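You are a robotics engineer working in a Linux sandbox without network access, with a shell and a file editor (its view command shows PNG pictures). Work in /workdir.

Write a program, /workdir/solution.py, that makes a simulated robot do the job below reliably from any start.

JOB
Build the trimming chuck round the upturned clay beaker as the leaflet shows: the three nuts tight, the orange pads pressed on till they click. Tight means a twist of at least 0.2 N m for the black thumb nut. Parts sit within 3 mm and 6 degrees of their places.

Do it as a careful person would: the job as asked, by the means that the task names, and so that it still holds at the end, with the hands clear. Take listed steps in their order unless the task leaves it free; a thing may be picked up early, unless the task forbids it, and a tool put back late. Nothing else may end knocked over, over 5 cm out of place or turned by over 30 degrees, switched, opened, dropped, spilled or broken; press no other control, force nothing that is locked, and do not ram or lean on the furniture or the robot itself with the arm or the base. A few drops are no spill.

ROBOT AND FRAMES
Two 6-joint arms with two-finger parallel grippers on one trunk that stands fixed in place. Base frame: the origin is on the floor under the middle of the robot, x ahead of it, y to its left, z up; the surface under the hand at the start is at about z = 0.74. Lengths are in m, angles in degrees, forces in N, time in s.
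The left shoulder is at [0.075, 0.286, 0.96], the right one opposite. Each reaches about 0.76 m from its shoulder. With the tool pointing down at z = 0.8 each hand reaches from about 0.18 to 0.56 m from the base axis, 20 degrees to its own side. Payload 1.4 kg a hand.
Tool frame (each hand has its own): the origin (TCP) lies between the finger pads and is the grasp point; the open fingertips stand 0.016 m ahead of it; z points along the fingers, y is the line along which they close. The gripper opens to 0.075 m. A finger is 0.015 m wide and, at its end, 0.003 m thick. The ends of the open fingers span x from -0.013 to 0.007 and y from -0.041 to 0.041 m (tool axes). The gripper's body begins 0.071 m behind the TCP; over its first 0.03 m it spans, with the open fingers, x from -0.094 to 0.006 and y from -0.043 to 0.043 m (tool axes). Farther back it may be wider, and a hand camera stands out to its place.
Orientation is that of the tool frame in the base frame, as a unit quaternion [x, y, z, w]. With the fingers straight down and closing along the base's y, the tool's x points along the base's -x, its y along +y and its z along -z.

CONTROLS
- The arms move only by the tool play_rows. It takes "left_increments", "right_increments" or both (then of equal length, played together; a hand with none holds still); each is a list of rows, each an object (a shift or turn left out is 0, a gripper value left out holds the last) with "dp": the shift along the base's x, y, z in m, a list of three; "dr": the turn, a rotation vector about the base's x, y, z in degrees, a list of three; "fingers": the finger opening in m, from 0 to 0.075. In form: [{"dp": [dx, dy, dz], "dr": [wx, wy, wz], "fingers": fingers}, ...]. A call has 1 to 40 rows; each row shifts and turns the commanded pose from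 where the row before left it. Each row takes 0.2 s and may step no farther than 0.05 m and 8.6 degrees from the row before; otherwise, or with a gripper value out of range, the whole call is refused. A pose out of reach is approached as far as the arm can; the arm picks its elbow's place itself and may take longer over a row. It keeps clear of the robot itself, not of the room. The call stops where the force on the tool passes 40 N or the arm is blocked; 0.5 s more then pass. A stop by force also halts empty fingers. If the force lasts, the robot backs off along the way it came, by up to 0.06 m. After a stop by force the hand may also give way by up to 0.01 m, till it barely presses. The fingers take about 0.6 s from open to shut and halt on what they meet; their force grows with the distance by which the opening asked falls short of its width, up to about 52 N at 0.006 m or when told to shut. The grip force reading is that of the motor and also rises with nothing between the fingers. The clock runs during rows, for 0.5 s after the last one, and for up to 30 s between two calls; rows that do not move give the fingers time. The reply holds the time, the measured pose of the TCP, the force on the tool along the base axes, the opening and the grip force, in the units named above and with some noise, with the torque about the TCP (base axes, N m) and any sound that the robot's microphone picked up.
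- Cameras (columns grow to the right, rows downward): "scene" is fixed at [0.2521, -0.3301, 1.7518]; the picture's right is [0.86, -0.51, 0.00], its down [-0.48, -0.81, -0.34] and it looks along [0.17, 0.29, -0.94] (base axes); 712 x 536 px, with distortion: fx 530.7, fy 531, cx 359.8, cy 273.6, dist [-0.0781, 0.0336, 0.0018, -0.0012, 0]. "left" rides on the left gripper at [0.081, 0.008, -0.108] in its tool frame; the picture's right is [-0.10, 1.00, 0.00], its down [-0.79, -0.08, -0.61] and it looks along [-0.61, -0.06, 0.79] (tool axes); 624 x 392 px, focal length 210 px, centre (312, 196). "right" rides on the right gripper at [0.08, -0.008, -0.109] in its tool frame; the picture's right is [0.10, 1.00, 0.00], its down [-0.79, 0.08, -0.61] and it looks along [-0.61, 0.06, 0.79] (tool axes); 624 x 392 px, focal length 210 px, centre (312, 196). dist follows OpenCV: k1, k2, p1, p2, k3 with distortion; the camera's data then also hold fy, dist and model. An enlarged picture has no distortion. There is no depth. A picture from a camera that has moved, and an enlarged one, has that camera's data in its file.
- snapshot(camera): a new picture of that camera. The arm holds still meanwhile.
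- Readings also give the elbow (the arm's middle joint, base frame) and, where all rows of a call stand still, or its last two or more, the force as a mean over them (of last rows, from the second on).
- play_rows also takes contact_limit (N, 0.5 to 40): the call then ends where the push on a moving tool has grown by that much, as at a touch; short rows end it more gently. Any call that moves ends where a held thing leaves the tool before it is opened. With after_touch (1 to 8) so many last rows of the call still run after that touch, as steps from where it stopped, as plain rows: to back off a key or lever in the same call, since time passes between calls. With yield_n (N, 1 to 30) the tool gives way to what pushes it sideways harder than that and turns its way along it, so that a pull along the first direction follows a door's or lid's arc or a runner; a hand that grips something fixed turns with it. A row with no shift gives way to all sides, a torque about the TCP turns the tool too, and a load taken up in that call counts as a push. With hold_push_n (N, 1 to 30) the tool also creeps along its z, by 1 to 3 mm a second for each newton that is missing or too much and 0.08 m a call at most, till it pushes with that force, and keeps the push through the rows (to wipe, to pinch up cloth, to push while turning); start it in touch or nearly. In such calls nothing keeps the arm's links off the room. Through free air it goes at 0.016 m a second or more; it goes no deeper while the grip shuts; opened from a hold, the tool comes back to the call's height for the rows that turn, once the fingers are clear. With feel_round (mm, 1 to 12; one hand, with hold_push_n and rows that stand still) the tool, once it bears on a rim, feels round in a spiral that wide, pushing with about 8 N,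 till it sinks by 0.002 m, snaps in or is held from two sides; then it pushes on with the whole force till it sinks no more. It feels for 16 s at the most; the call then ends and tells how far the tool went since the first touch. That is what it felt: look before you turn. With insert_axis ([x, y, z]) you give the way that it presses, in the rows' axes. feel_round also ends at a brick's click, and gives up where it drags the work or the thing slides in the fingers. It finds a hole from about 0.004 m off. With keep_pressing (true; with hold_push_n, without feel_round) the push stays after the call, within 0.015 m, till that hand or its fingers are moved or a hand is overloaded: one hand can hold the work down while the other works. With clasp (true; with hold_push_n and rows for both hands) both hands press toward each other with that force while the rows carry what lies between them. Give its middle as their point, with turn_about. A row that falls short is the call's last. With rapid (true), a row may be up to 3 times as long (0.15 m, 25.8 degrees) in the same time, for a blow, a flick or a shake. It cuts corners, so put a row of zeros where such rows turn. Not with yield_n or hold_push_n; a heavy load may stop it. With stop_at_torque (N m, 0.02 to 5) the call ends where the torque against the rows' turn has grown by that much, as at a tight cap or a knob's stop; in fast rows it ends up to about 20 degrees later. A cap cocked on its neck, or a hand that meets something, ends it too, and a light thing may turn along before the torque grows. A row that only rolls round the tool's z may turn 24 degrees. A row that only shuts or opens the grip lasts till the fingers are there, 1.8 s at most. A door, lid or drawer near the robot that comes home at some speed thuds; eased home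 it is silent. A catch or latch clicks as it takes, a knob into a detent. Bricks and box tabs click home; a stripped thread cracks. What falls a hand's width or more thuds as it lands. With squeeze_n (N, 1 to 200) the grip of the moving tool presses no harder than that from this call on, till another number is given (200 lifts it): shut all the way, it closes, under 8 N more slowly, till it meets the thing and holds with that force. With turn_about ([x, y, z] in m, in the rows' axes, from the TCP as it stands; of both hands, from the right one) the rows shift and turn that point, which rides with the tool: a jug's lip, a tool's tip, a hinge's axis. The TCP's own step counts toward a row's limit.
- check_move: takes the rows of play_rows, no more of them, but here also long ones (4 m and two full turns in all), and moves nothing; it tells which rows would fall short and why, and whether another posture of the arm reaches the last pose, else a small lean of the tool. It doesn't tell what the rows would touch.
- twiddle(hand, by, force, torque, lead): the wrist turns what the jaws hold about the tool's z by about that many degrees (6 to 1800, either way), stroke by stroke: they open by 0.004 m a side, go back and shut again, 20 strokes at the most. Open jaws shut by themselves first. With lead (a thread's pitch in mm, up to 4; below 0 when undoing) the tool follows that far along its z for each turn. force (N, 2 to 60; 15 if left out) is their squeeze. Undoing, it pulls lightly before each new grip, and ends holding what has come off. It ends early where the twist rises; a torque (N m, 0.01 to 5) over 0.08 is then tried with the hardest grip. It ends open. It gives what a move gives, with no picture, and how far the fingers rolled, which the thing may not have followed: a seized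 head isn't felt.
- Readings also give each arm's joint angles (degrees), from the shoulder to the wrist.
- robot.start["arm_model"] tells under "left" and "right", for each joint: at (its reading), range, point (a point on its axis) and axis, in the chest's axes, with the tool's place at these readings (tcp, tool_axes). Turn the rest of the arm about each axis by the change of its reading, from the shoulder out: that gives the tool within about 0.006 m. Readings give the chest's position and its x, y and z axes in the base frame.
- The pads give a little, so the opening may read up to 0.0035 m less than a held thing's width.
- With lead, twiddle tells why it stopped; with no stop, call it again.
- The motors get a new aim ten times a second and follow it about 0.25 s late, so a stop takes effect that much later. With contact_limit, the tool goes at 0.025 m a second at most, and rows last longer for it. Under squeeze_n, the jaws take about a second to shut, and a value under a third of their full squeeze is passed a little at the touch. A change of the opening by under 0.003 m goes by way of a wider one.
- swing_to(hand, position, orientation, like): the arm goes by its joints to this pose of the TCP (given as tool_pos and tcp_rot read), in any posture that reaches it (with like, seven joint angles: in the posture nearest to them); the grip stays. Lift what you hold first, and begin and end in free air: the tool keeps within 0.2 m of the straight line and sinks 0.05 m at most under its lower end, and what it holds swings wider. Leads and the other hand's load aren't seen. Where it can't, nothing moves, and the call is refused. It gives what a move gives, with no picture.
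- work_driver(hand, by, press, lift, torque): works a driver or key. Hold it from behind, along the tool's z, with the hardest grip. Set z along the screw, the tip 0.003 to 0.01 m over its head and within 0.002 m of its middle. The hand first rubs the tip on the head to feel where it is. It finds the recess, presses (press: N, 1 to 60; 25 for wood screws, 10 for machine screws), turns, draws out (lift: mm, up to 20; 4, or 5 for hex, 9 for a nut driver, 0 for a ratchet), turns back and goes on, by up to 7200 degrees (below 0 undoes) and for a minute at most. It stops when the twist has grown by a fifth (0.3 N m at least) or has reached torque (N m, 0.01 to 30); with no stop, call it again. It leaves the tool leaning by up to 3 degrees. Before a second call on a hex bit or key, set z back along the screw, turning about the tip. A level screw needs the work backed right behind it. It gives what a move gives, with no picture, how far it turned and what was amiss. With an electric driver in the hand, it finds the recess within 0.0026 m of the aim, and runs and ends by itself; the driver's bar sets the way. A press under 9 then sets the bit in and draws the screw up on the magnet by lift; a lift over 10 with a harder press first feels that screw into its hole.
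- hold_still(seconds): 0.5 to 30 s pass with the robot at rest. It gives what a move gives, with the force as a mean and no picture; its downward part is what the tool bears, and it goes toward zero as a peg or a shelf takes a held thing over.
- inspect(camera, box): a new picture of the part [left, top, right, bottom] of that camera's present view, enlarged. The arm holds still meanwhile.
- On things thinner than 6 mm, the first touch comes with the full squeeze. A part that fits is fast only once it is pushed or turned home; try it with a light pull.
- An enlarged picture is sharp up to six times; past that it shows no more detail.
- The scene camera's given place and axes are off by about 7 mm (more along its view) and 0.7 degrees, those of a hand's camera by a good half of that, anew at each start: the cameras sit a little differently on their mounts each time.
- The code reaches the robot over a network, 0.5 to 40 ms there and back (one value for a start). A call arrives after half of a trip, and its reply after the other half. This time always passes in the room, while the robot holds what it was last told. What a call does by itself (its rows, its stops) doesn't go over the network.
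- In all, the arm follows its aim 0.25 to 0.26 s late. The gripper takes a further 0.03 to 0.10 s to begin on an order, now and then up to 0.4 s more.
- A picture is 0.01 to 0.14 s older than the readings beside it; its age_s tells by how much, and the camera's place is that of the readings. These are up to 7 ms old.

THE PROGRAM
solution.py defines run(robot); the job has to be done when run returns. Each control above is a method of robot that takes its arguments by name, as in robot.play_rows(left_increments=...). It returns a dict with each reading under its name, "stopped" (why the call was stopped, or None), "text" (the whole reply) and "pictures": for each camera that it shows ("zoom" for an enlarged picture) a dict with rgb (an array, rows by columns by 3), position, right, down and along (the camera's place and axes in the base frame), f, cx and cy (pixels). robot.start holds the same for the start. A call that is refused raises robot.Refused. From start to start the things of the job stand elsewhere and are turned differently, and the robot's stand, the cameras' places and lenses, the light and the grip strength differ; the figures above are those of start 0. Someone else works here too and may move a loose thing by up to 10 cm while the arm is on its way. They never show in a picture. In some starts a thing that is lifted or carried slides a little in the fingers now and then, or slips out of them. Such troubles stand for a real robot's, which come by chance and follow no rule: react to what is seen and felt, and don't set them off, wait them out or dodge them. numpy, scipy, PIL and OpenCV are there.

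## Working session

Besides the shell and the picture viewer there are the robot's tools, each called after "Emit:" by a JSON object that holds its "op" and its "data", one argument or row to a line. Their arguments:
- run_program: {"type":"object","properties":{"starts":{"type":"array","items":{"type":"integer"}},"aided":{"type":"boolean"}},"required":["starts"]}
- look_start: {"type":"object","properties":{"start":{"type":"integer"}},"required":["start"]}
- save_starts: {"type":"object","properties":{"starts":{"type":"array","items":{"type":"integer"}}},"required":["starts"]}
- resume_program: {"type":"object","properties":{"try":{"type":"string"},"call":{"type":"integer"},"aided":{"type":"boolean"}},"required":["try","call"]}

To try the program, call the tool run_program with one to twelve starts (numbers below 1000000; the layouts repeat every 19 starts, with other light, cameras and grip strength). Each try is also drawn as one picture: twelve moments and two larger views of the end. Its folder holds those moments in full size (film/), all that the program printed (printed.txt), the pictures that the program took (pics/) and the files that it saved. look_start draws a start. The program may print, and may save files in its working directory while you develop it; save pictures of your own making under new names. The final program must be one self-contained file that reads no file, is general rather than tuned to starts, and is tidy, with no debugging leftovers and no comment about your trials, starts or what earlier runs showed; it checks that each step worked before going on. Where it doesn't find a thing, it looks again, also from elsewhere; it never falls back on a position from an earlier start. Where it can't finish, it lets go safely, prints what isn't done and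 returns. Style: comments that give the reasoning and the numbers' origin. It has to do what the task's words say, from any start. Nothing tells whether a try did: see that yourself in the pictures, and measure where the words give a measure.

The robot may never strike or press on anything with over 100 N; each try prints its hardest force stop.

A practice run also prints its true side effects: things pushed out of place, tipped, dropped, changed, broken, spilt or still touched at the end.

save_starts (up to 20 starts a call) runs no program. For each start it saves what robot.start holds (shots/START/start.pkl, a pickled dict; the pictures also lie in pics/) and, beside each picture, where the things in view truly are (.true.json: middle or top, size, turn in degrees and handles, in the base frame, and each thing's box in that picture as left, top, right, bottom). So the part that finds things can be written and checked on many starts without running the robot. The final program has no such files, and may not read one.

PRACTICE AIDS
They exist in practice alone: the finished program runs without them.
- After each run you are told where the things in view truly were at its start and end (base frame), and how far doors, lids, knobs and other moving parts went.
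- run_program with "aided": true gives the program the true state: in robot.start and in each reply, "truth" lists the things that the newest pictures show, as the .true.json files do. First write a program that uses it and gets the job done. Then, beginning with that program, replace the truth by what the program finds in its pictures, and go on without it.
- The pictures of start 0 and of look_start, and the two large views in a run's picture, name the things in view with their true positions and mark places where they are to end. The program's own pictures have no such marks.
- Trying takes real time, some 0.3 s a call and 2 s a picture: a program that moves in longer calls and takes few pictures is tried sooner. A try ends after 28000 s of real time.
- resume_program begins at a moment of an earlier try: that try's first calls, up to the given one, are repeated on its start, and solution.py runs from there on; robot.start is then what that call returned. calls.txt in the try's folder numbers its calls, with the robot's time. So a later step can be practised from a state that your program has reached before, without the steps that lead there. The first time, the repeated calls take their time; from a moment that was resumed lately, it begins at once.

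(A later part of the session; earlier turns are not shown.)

View /workdir/tmp/b.png

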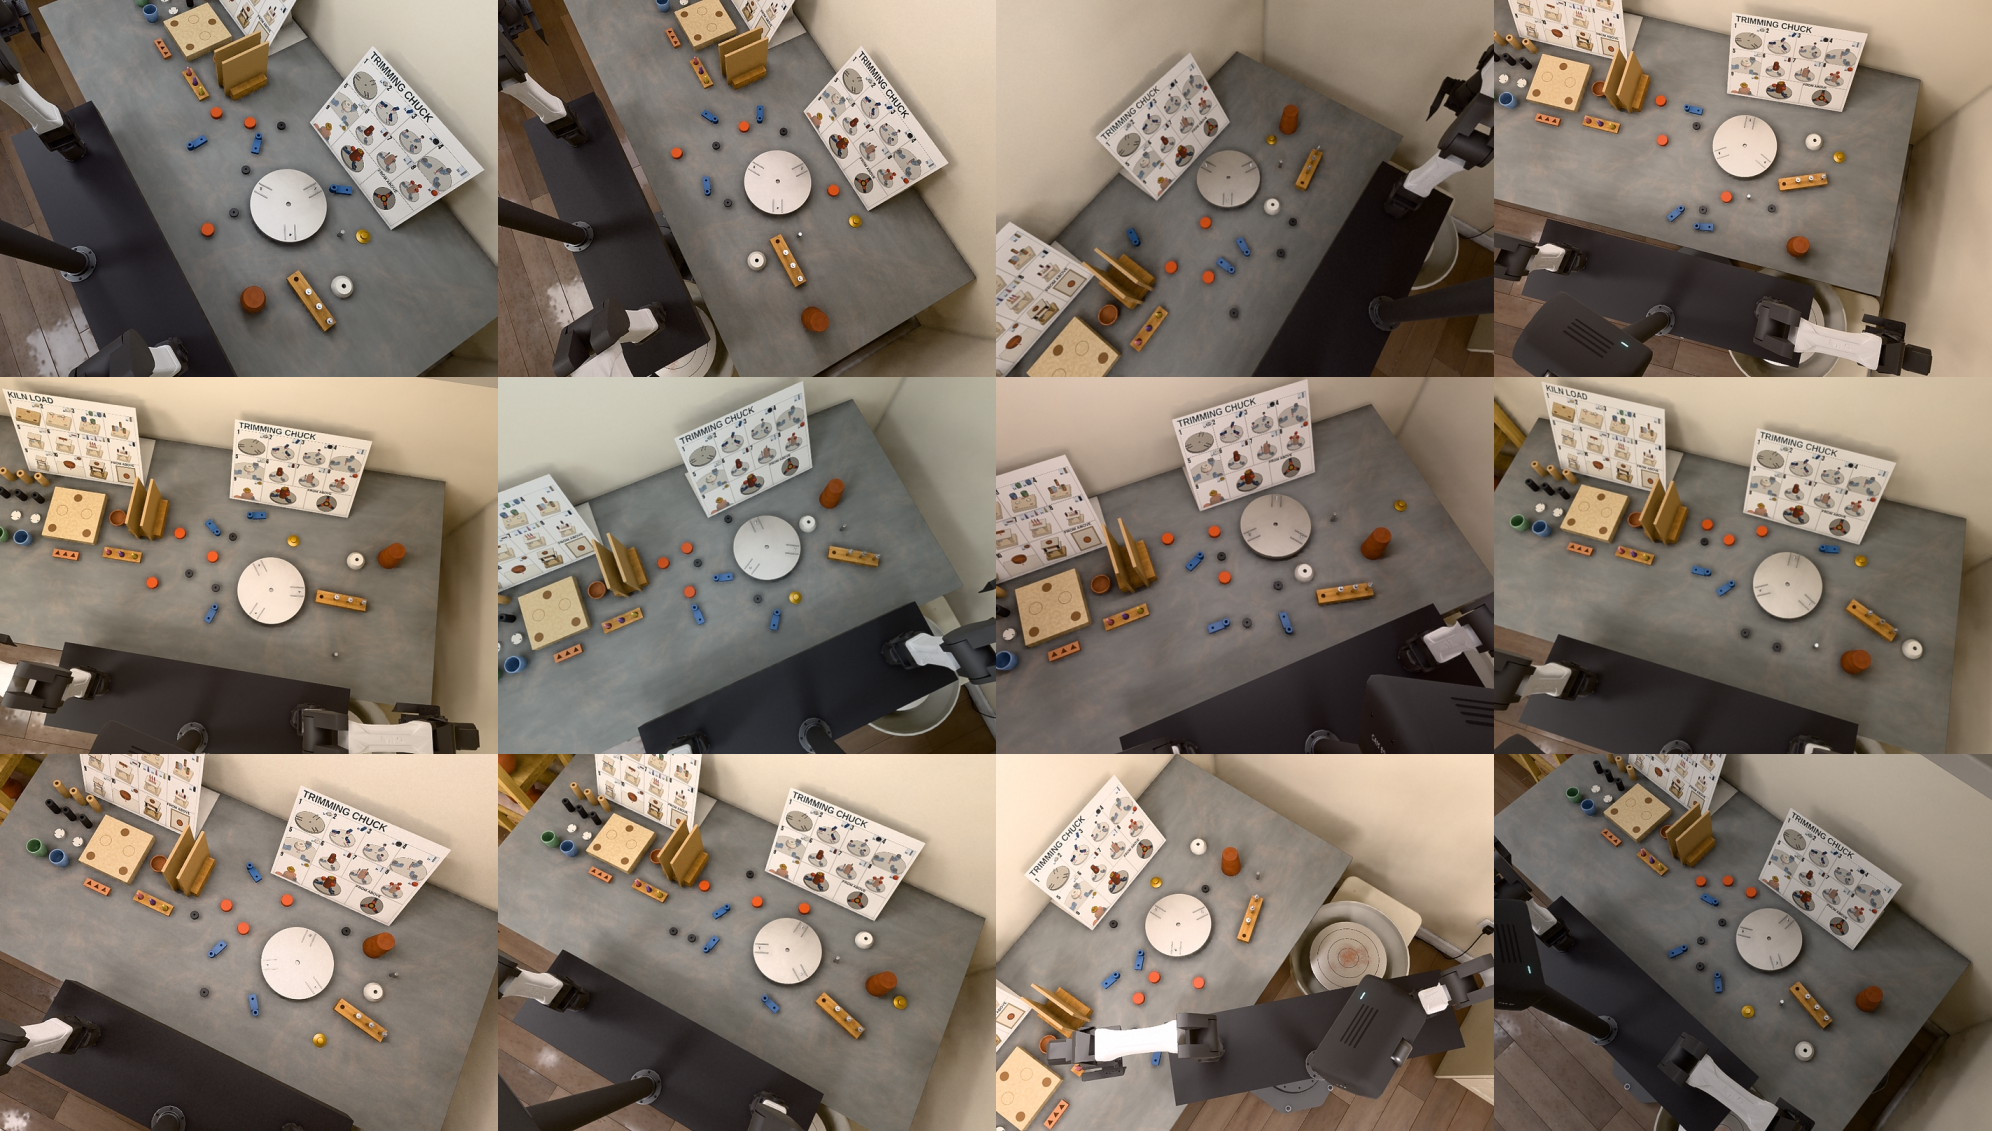

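```bash
cd /workdir && ls && ls src dev runs && wc -l src/*.py dev/*.py
```

```text
dev
pics
runs
shots
solution.py
src
start0
tmp
dev:
__pycache__
dims.py
h.py
kin0.py
lib.py
m1.py
m2.py
m3.py
m4.py
m5.py
mont.py
sv.py
t1.py
t2.py
t3.py
t4.py
x.py

runs:
002_start0
003_start3
004_start0
005_start0
006_start0
007_start0
008_start0
009_start0
010_start0
011_start0
012_start0
013_start0
014_start0
014_start1
014_start10
014_start11
014_start2
014_start3
014_start4
014_start5
014_start6
014_start7
014_start8
014_start9

src:
10_geom.py
20_fit.py
30_parts.py
40_arm.py
50_room.py
60_eyes.py
70_moves.py
  210 src/10_geom.py
  220 src/20_fit.py
  148 src/30_parts.py
  224 src/40_arm.py
  201 src/50_room.py
  147 src/60_eyes.py
  210 src/70_moves.py
   39 dev/dims.py
   53 dev/h.py
   41 dev/kin0.py
   23 dev/lib.py
   10 dev/m1.py
   26 dev/m2.py
   40 dev/m3.py
   37 dev/m4.py
   24 dev/m5.py
   11 dev/mont.py
    4 dev/sv.py
   13 dev/t1.py
    8 dev/t2.py
   13 dev/t3.py
   19 dev/t4.py
   23 dev/x.py
 1744 total
```

```bash
cd /workdir && cat src/10_geom.py src/20_fit.py src/30_parts.py
```

```text
import functools
import itertools

import cv2
import numpy as np
from scipy import ndimage
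from scipy.linalg import block_diag
from scipy.spatial import ConvexHull
from scipy.spatial.transform import Rotation

MM = 0.001
DEG = np.pi / 180
UP = np.array([0.0, 0.0, 1.0])


# ---------------------------------------------------------------- poses

def rot(vector):
    """Rotation matrix of a rotation vector."""
    return cv2.Rodrigues(np.asarray(vector, float))[0]


def rotvec(matrix):
    return Rotation.from_matrix(matrix).as_rotvec()


def frame(position=(0, 0, 0), axes=None):
    pose = np.eye(4)
    pose[:3, 3] = position
    if axes is not None:
        pose[:3, :3] = axes
    return pose


def upright(x, y, z, yaw=0.0):
    return frame((x, y, z), rot(UP * yaw))


def inverse(pose):
    axes = pose[:3, :3].T
    return frame(-axes @ pose[:3, 3], axes)


def carry(pose, points):
    return np.asarray(points) @ pose[:3, :3].T + pose[:3, 3]


def nudged(pose, step):
    """The pose shifted by step[:3] and turned about its own origin by step[3:]."""
    return frame(pose[:3, 3] + step[:3], rot(step[3:]) @ pose[:3, :3])


def shifted(pose, shift):
    return frame(pose[:3, 3] + shift, pose[:3, :3])


def raised(pose, height):
    return shifted(pose, UP * height)


def gap(pose, base):
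    """The step that nudges base into pose."""
    return np.r_[pose[:3, 3] - base[:3, 3], rotvec(pose[:3, :3] @ base[:3, :3].T)]


def heading(pose):
    return np.arctan2(pose[1, 0], pose[0, 0])


def tilt(pose):
    return np.arccos(np.clip(pose[2, 2], -1, 1))


def wrap(angle):
    return (angle + np.pi) % (2 * np.pi) - np.pi


def norm(vector):
    return np.linalg.norm(vector, axis=-1)


def unit(vector):
    return vector / np.maximum(norm(vector), 1e-12)[..., None]


def apart(a, b):
    """Level distance between two poses."""
    return norm(a[:2, 3] - b[:2, 3])


# ---------------------------------------------------------------- shapes

class Convex:
    """A convex solid, kept as the planes that bound it."""

    def __init__(self, points):
        self.points = np.asarray(points, float)
        self.planes = np.unique(ConvexHull(self.points).equations.round(7), axis=0)
        self.middle = (self.points.min(0) + self.points.max(0)) / 2
        self.reach = norm(self.points - self.middle).max()

    def distance(self, points):
        """Distance of points from the solid (a little short beside its edges)."""
        return (points @ self.planes[:, :3].T + self.planes[:, 3]).max(-1)

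    def hides(self, points, eye, grow):
        """Whether the solid, grown by that much, lies between each point and the eye."""
        start = points @ self.planes[:, :3].T + self.planes[:, 3] - grow
        rate = (eye - points) @ self.planes[:, :3].T
        rate = np.where(np.abs(rate) < 1e-12, 1e-12, rate)
        cross = -start / rate
        enter = np.where(rate < 0, cross, 0).max(1)
        leave = np.where(rate > 0, cross, 1).min(1)
        return enter < leave


def corners(xs, ys, zs):
    return np.array(list(itertools.product(xs, ys, zs)), float)


def ring(radius, height, count):
    angle = np.arange(count) * 2 * np.pi / count
    return np.c_[radius * np.cos(angle), radius * np.sin(angle), np.full(count, height)]


class Shape:
    """A part as its visible edges and the convex solids that it is made of.

    The builders take millimetres and an optional place within the part.
    """

    def __init__(self):
        self.circles, self.flanks, self.lines, self.solids = [], [], [], []

    def turned(self, profile, rims, at=np.eye(4)):
        """A body of revolution from (radius, height) pairs; rims index its sharp ones."""
        profile = np.array(profile, float) * MM
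        self.circles += [(at, *profile[i]) for i in rims]
        for low, high in zip(profile, profile[1:]):
            if high[1] > low[1]:
                self.solids.append(Convex(carry(at, np.r_[ring(*low, 24), ring(*high, 24)])))
            if high[1] - low[1] > 2.4 * MM:
                self.flanks.append((at, *low, *high))
        return self

    def hole(self, radius, height, at=np.eye(4)):
        self.circles.append((at, radius * MM, height * MM))
        return self

    def block(self, xs, ys, zs, at=np.eye(4)):
        points = corners(xs, ys, zs) * MM
        self.solids.append(Convex(carry(at, points)))
        for a, b in itertools.combinations(points, 2):
            if np.count_nonzero(a - b) == 1:
                self.lines.append(carry(at, [a, b]))
        return self

    def bounds(self):
        points = np.concatenate([solid.points for solid in self.solids])
        return points.min(0), points.max(0)

    @property
    def height(self):
        return self.bounds[1][2]

    @property
    def middle(self):
        return sum(self.bounds) / 2

    @property
    def reach(self):
        return (self.bounds[1] - self.bounds[0]).max() * 0.6

    def edges(self, eye, step):
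        """Points a step apart on every edge and outline seen from eye, and their tangents."""
        points, tangents = [], []
        for at, radius, height in self.circles:
            circle = ring(radius, height, int(np.clip(2 * np.pi * radius / step, 16, 700)))
            points.append(carry(at, circle))
            tangents.append(np.cross(UP, circle) / radius @ at[:3, :3].T)
        lines = list(self.lines)
        for at, r0, z0, r1, z1 in self.flanks:
            # The outline of a cone is where its normal is square to the line of sight.
            x, y, z = carry(inverse(at), eye)
            cosine = (r0 + (z - z0) * (r1 - r0) / (z1 - z0)) / max(np.hypot(x, y), 1e-9)
            if abs(cosine) < 0.98:
                for angle in np.arctan2(y, x) + np.array([-1, 1]) * np.arccos(cosine):
                    c, s = np.cos(angle), np.sin(angle)
                    lines.append(carry(at, [[r0 * c, r0 * s, z0], [r1 * c, r1 * s, z1]]))
        for a, b in lines:
            count = int(np.clip(norm(b - a) / step, 1, 200))
            points.append(a + np.outer((np.arange(count) + 0.5) / count, b - a))
            tangents.append(np.tile(unit(b - a), (count, 1)))
        return np.concatenate(points), np.concatenate(tangents)


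def hidden(points, eye, blockers):
    """Which points are covered; blockers are (solids, pose, margin)."""
    covered = np.zeros(len(points), bool)
    for solids, pose, grow in blockers:
        back = inverse(pose)
        local, source = carry(back, points), carry(back, eye)
        rays = unit(local - source)
        for solid in solids:
            near = norm(np.cross(rays, solid.middle - source)) < solid.reach + 2 * abs(grow)
            near &= ~covered
            if near.any():
                covered[near] = solid.hides(local[near], source, grow)
    return covered


# ---------------------------------------------------------------- fitting shapes to pictures

class Picture:
    """An enlarged (hence undistorted) picture and the camera pose that came with it."""

    def __init__(self, data):
        self.rgb = np.ascontiguousarray(data["rgb"])
        self.f = float(data["f"])
        self.centre = np.array([data["cx"], data["cy"]]) - 0.5  # pixel indices, not corners
        u, _, vt = np.linalg.svd(np.array([data["right"], data["down"], data["along"]]).T)
        self.given = frame(data["position"], u @ vt)
        self.size = np.array(self.rgb.shape[1::-1])
        # The root lifts edges between dark things (nut, fingers) nearer to those of light ones.
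        self.tone = cv2.GaussianBlur(16 * np.sqrt(self.rgb.astype(np.float32) + 8), (0, 0), 0.8)

    def grain(self):
        """Which way edges run; doubled angles count alike from either side and cancel clutter."""
        dx, dy = (cv2.Sobel(self.tone, cv2.CV_32F, *d, scale=1 / 8) for d in ((1, 0), (0, 1)))
        xx, xy, yy = (dx * dx).sum(2), (dx * dy).sum(2), (dy * dy).sum(2)
        return np.dstack([xx - yy, 2 * xy]) / (xx + yy + (2 * Sighting.FAINT) ** 2)[..., None]

    def project(self, camera, points):
        local = carry(inverse(camera), points)
        depth = np.maximum(local[..., 2], 1e-3)
        return local[..., :2] / depth[..., None] * self.f + self.centre, depth

    def rays(self, camera, pixels):
        flat = (np.asarray(pixels, float) - self.centre) / self.f
        return np.concatenate([flat, np.ones_like(flat[..., :1])], -1) @ camera[:3, :3].T

    def ground(self, camera, pixels, height):
        """Where the rays through pixels meet the level plane at that height."""
        rays = self.rays(camera, pixels)
        return camera[:3, 3] + rays * ((height - camera[2, 3]) / rays[..., 2])[..., None]

    def inside(self, pixels, border=3):
        return ((pixels >= border) & (pixels < self.size - border)).all(-1)

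    def steps(self, pixels, normals, reach):
        """Strength of the colour step at each whole offset up to reach along the normals."""
        offsets = np.arange(-reach - 1, reach + 2)
        line = pixels[:, None] + offsets[None, :, None] * normals[:, None]
        along = normals[:, None, ::-1] * [1, -1]
        colour = sum(cv2.remap(self.tone, (line + k * along).astype(np.float32), None,
                               cv2.INTER_LINEAR, borderMode=cv2.BORDER_REPLICATE)
                     for k in (-1.5, 0, 1.5)) / 3
        return norm(colour[:, 2:] - colour[:, :-2]) / 2


class Unknown:
    """A pose to be fitted: its first guess within its parent, and the doubt (covariance) of that."""

    def __init__(self, guess, doubt=None, parent=None):
        self.local = self.guess = guess
        self.doubt = self.spread = doubt
        self.parent = parent

    @property
    def pose(self):
        return self.parent.pose @ self.local if self.parent else self.local

    def chain(self):
        """This pose and those it rides on, as far as they are free to change."""
        return ([] if self.doubt is None else [self]) + (self.parent.chain() if self.parent else [])


def doubt(shift, turn):
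    """Covariance of a pose from its likely error in millimetres and degrees."""
    error = np.r_[np.broadcast_to(shift, 3) * MM, np.broadcast_to(turn, 3) * DEG]
    return np.diag(error ** 2 + 1e-12)


class Sighting:
    """One shape in one picture: ties the pose of a camera to the pose of a thing."""

    FAINT = 2.2  # colour step per pixel that the grain of a picture seldom reaches

    def __init__(self, picture, camera, shape, thing, blockers=lambda: ()):
        self.picture, self.camera, self.shape, self.thing = picture, camera, shape, thing
        self.blockers = blockers
        self.count, self.matched = 0, 0

    def trace(self, spacing=4.0):
        """Lay out the edge points that should be visible at the present poses."""
        picture, camera, pose = self.picture, self.camera.pose, self.thing.pose
        eye = camera[:3, 3]
        step = spacing * norm(pose[:3, 3] - eye) / picture.f
        local, tangents = self.shape.edges(carry(inverse(pose), eye), step)
        points = carry(pose, local)
        pixels, depth = picture.project(camera, points)
        ahead = picture.project(camera, points + 1e-4 * tangents @ pose[:3, :3].T)[0]
        keep = picture.inside(pixels) & (depth > 0.02)
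        blockers = [(self.shape.solids, pose, -0.05 * MM), *self.blockers()]
        keep[keep] = ~hidden(points[keep], eye, blockers)
        self.local, self.pixels = local[keep], pixels[keep]
        self.normals = unit(ahead - pixels)[keep][:, ::-1] * [1, -1]
        self.count = len(self.local)

    def search(self, reach):
        """Note every colour step within reach of each edge point."""
        self.trace()
        self.matched = 0
        if self.count:
            steps = self.picture.steps(self.pixels, self.normals, reach + 1)
            before, here, after = steps[:, :-2], steps[:, 1:-1], steps[:, 2:]
            peak = (here >= before) & (here > after) & (here > self.FAINT)
            bend = np.minimum(before - 2 * here + after, -1e-6)
            self.offsets = np.arange(-reach, reach + 1) + np.clip((before - after) / bend / 2, -1, 1)
            self.worth = peak * here ** 2 / (here ** 2 + (2 * self.FAINT) ** 2)

    def moved(self):
        """How far each point has gone along its normal since it was traced."""
        pixels = self.picture.project(self.camera.pose, carry(self.thing.pose, self.local))[0]
        return ((pixels - self.pixels) * self.normals).sum(1)

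    def blur(self):
        """The likely error (pixels) of the worst placed point."""
        unknowns = list(dict.fromkeys(self.thing.chain() + self.camera.chain()))
        slopes = self.slopes(unknowns)
        return np.sqrt(((slopes @ block_diag(*(u.spread for u in unknowns))) * slopes).sum(1).max())

    def misses(self, width):
        """Each point's distance (pixels) from its likeliest step, and the trust in that pairing."""
        miss = self.offsets - self.moved()[:, None]
        trust = self.worth / (1 + (miss / width) ** 2) ** 2
        best = np.arange(self.count), trust.argmax(1)
        return miss[best], trust[best]

    def slopes(self, unknowns):
        """How far each point moves along its normal as each of the unknowns is nudged."""
        camera = self.camera.pose
        points = carry(self.thing.pose, self.local)
        local = carry(inverse(camera), points)
        radial = (self.normals * local[:, :2]).sum(1) / local[:, 2]
        pull = np.c_[self.normals, -radial] * (self.picture.f / local[:, 2:]) @ camera[:3, :3].T
        slopes = np.zeros((self.count, len(unknowns), 6))
        for sign, end in ((1, self.thing), (-1, self.camera)):
            for link in end.chain():
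                axes = link.parent.pose[:3, :3] if link.parent else np.eye(3)
                lever = np.cross(points - link.pose[:3, 3], pull)
                slopes[:, unknowns.index(link)] += sign * np.c_[pull @ axes, lever @ axes]
        return slopes.reshape(self.count, -1)

    @property
    def share(self):
        return self.matched / max(self.count, 1)


def solve(sightings, pairing):
    """One Gauss-Newton step for all poses; pairing gives a sighting's misses and their weights."""
    unknowns = list(dict.fromkeys(u for s in sightings for u in s.thing.chain() + s.camera.chain()))
    normal = block_diag(*(np.linalg.inv(u.doubt) for u in unknowns))
    force = normal @ np.concatenate([gap(u.guess, u.local) for u in unknowns])
    for sighting in (s for s in sightings if s.count):
        miss, weight = pairing(sighting)
        slopes = sighting.slopes(unknowns)
        normal += slopes.T @ (slopes * weight[:, None])
        force += slopes.T @ (weight * miss)
    scale = np.outer(*[np.diag(normal) ** -0.5] * 2)
    spread = np.linalg.inv(normal * scale) * scale
    step = spread @ force
    for i, unknown in enumerate(unknowns):
        own = slice(6 * i, 6 * i + 6)
        unknown.local, unknown.spread = nudged(unknown.local, step[own]), spread[own, own]


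def adjust(sightings, widths=(6, 3, 1.5, 1.0)):
    """Fit all poses at once: robust least squares on the edges, from coarse to fine."""
    def pairing(sighting):
        miss, trust = sighting.misses(width)
        sighting.matched = int(((np.abs(miss) < 1.5) & (trust > 0.02)).sum())
        # Neighbouring points share their errors, so some ten count as one.
        return miss, trust / (10 * (0.4 * width) ** 2)

    for width in widths:
        for sighting in sightings:
            sighting.search(int(2.5 * width + 2))
        for _ in range(4):
            solve(sightings, pairing)


def align(sightings):
    """Bring each shape roughly onto its picture, searching as far as its doubt calls for."""
    def pairing(sighting):
        wanted = shifts.get(sighting)
        if wanted is None:
            return np.zeros(sighting.count), np.zeros(sighting.count)
        return sighting.normals @ wanted - sighting.moved(), np.full(sighting.count, 0.3 / sighting.count)

    shifts = {}
    for sighting in sightings:
        sighting.trace(spacing=6.0)
        if sighting.count >= 8:
            shift, score = best_shift([sighting], int(min(3 * sighting.blur() + 6, 200)))
            if score > 0.25:
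                shifts[sighting] = shift
    for _ in range(2):
        solve(sightings, pairing)


def best_shift(sightings, reach, slack=2.0):
    """The picture shift (pixels) that lays the shapes best on edges running their way."""
    picture = sightings[0].picture
    for sighting in sightings:
        sighting.trace(spacing=6.0)
    pixels = np.concatenate([s.pixels for s in sightings])
    normals = np.concatenate([s.normals for s in sightings])
    if len(pixels) < 8:
        return np.zeros(2), 0.0
    field = cv2.GaussianBlur(picture.grain, (0, 0), slack) * slack
    field = np.pad(field, ((reach, reach), (reach, reach), (0, 0)))
    wanted = np.c_[normals[:, 0] ** 2 - normals[:, 1] ** 2, 2 * normals.prod(1)].astype(np.float32)
    score = np.zeros((2 * reach + 1, 2 * reach + 1), np.float32)
    for (x, y), way in zip(pixels.round().astype(int), wanted):
        score += field[y:y + 2 * reach + 1, x:x + 2 * reach + 1] @ way
    y, x = np.unravel_index(score.argmax(), score.shape)
    return np.array([x, y]) - reach, float(score.max()) / len(pixels)


# ---------------------------------------------------------------- the parts and the hand
# Sizes are the kit's own, in millimetres, taken from enlarged pictures of each part.
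# A part's origin is the middle of its underside; the slider's lies under its socket,
# with x running to its stud hole. The plate's origin is the middle of its face.

TABLE = 0.74
PLATE_FACE = TABLE + 36 * MM
STUD_CIRCLE = 92.6 * MM
STUD_HEIGHT = 24 * MM
SLIDER_SPAN = 42.4 * MM     # from the socket to the stud hole
SLIDER_BAR = 11.8 * MM
SOCKET_MOUTH = 22 * MM
ROD_COLLAR = 59 * MM        # top of the collar, on which the pad comes to rest
SLOTS = [upright(0, 0, 0, k * 120 * DEG) for k in range(3)]


def plate_shape():
    shape = Shape().turned([(112, -15.5), (112, 0)], [0, 1]).hole(6.6, 0)
    for slot in SLOTS:
        for side in (-1, 1):
            shape.block((62.7, 106.9), (12.5 * side, 16.5 * side), (0, 4), slot)
        shape.turned([(2.9, 0), (2.9, 23), (1.9, 24)], [2], slot @ frame((STUD_CIRCLE, 0, 0)))
    return shape


SHAPES = {
    "plate": plate_shape(),
    "slider": Shape().turned([(10.6, 0), (10.6, 20.7), (9.1, 22.2)], [0, 1, 2]).hole(5.2, 22.2)
                     .block((9.2, 56.2), (-11.9, 11.9), (0, 11.6))
                     .hole(3.6, 11.6, frame((SLIDER_SPAN, 0, 0))),
    "nut": Shape().turned([(7, 0), (7, 3), (13.3, 3), (13.6, 4), (13.6, 13), (13, 14)], [2, 5]).hole(3.4, 14),
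    "pin": Shape().turned([(5, 0), (6, 1), (6, 45), (5, 46)], [1, 2, 3]),
    "cone": Shape().turned([(29.6, 0), (29.6, 10), (21.1, 24)], [0, 2]).hole(6.3, 24),
    "beaker": Shape().turned([(35.7, 0), (26.6, 103), (26.1, 105)], [0, 2]),
    "rod": Shape().turned([(3, 0), (4, 1), (4, 55), (7.5, 55), (7.5, 59), (4, 59), (4, 71), (3, 72)],
                          [1, 3, 4, 6, 7]),
    "pad": Shape().turned([(19, 0), (19, 16), (17, 18)], [0, 1, 2]),
    "spinner": Shape().turned([(21, 0), (21, 5), (10, 7.5), (10, 18), (8.5, 19.4)], [0, 1, 2, 4]),
}

# How each part is held: width between the fingers, height of the fingertips over its
# underside (mm), and squeeze (N). The tips stay above whatever the part is set into or
# between; the damp clay gets a light grip.
GRIPS = {
    "slider": (21.2, 13.5, 200), "nut": (27.0, 3.5, 200), "pin": (12.0, 29.0, 200),
    "cone": (59.2, 3.0, 200), "beaker": (56.0, 80.0, 14), "rod": (8.0, 60.5, 200),
    "pad": (38.0, 4.0, 200), "spinner": (20.0, 9.0, 200),
}
WIDE_OPEN = 0.075
RELEASE = 4 * MM    # how far each finger stands off a part that has been let go
PAD_MIDDLE = np.array([-1.5, 0, 7]) * MM    # tool frame: the middle of the fingers' narrow ends
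FINGER_ENDS = np.array([[6.5, 0, 16], [-5, 0, 16]]) * MM
# A finger's sections from its tip back: tool z, far edge's x, thickness.
FINGER = [(16, -5, 2.6), (-13, -27, 7.7), (-46, -58, 21), (-59, -94, 25), (-73, -94, 25)]


def finger_outline():
    """The edges of the open fingers that the hand's own camera sees against the room."""
    shape = Shape()
    inner = [(-5, 0, 14), (-8.7, 0, 10), (-16.1, 0, 2), (-21.6, 0, -6), (-26.3, 0, -14)]
    outer = [(6, 2.5, 14), (6, 3.4, 10), (6, 7.7, -14), (6, 21, -46)]
    for side in (-1, 1):
        for edge in ([(4, 0, 14)] + inner, outer):
            points = (np.array(edge) * MM + [0, WIDE_OPEN / 2, 0]) * [1, side, 1]
            shape.lines += list(zip(points, points[1:]))
    return shape


@functools.lru_cache(None)
def hand_solids(opening_mm, side):
    """Fingers, gripper body, wrist, camera and camera stalk, in the tool frame."""
    pieces = [[(x, sign * (opening_mm / 2 + y), z) for z, far, thick in ends
               for x in (6.5, far) for y in (0, thick)]
              for sign in (-1, 1) for ends in zip(FINGER, FINGER[1:])]
    across = 9 if side == "left" else -9
    cube = corners((-13, 13), (-13, 13), (-13, 13)) @ rot([0, -37.7 * DEG, 0]).T
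    pieces += [corners((-94, 6), (-46, 46), (-97, -71)),
               np.r_[ring(31, -95, 8), ring(36, -135, 8), ring(36, -205, 8)] + [-44, 0, 0],
               cube + [91.5, across, -124],
               corners((-15, 85), (0, across), (-133, -121))]
    return [Convex(np.array(piece) * MM) for piece in pieces]


def skin(solids, step):
    """Points about a step apart on the solids' surfaces."""
    found = []
    for solid in solids:
        for corner in solid.points[ConvexHull(solid.points).simplices]:
            n = int(norm(corner - np.roll(corner, 1, 0)).max() / step * 1.5) + 1
            i, j = np.tril_indices(n + 1)
            found.append(np.c_[n - i, j, i - j] / n @ corner)
    points = np.concatenate(found)
    cells = (points / step).round() @ [1, 1e3, 1e6]
    thinned = points[np.unique(cells, return_index=True)[1]]
    return np.concatenate([thinned] + [s.points for s in solids if len(s.points) <= 16])


@functools.lru_cache(None)
def hand_skin(opening_mm, side):
    solids = hand_solids(opening_mm, side)
    return np.r_[skin([solids[0], solids[4]], 4 * MM), skin(solids, 11 * MM)]


@functools.lru_cache(None)
def part_skin(kind, step):
    return skin(SHAPES[kind].solids, step)


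class Thing:
    """A part, where it is believed to be, and how sure that is."""

    def __init__(self, kind, pose, spread=None):
        self.kind, self.pose, self.spread = kind, pose, spread
        self.shape = SHAPES[kind]
        self.fitted = False     # built into the chuck
        self.slot = None

    @property
    def place(self):
        return self.pose[:3, 3]

    @property
    def middle(self):
        return carry(self.pose, self.shape.middle)


def tool_axes(azimuth, pitch, roll=0.0):
    """Fingers pointing down, leant by pitch toward azimuth, then rolled about themselves."""
    return rot(UP * azimuth) @ rot([0, -pitch, 0]) @ np.diag([-1.0, 1, -1]) @ rot(UP * roll)


def open_for(kind, spare=7 * MM):
    """The opening that leaves that much on each side of a part."""
    return min(GRIPS[kind][0] * MM + 2 * spare, WIDE_OPEN)


def azimuth_of(tool):
    return np.arctan2(-tool[..., 0, 1], tool[..., 1, 1])


def grip_pose(kind, pose, azimuth, pitch):
    """The tool pose that holds an upright part with its axis through the middle of the pads."""
    axes = tool_axes(azimuth, pitch)
    position = pose[:3, 3] - axes @ PAD_MIDDLE
    position[2] = pose[2, 3] + GRIPS[kind][1] * MM - (FINGER_ENDS @ axes[2]).min()
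    return frame(position, axes)
```

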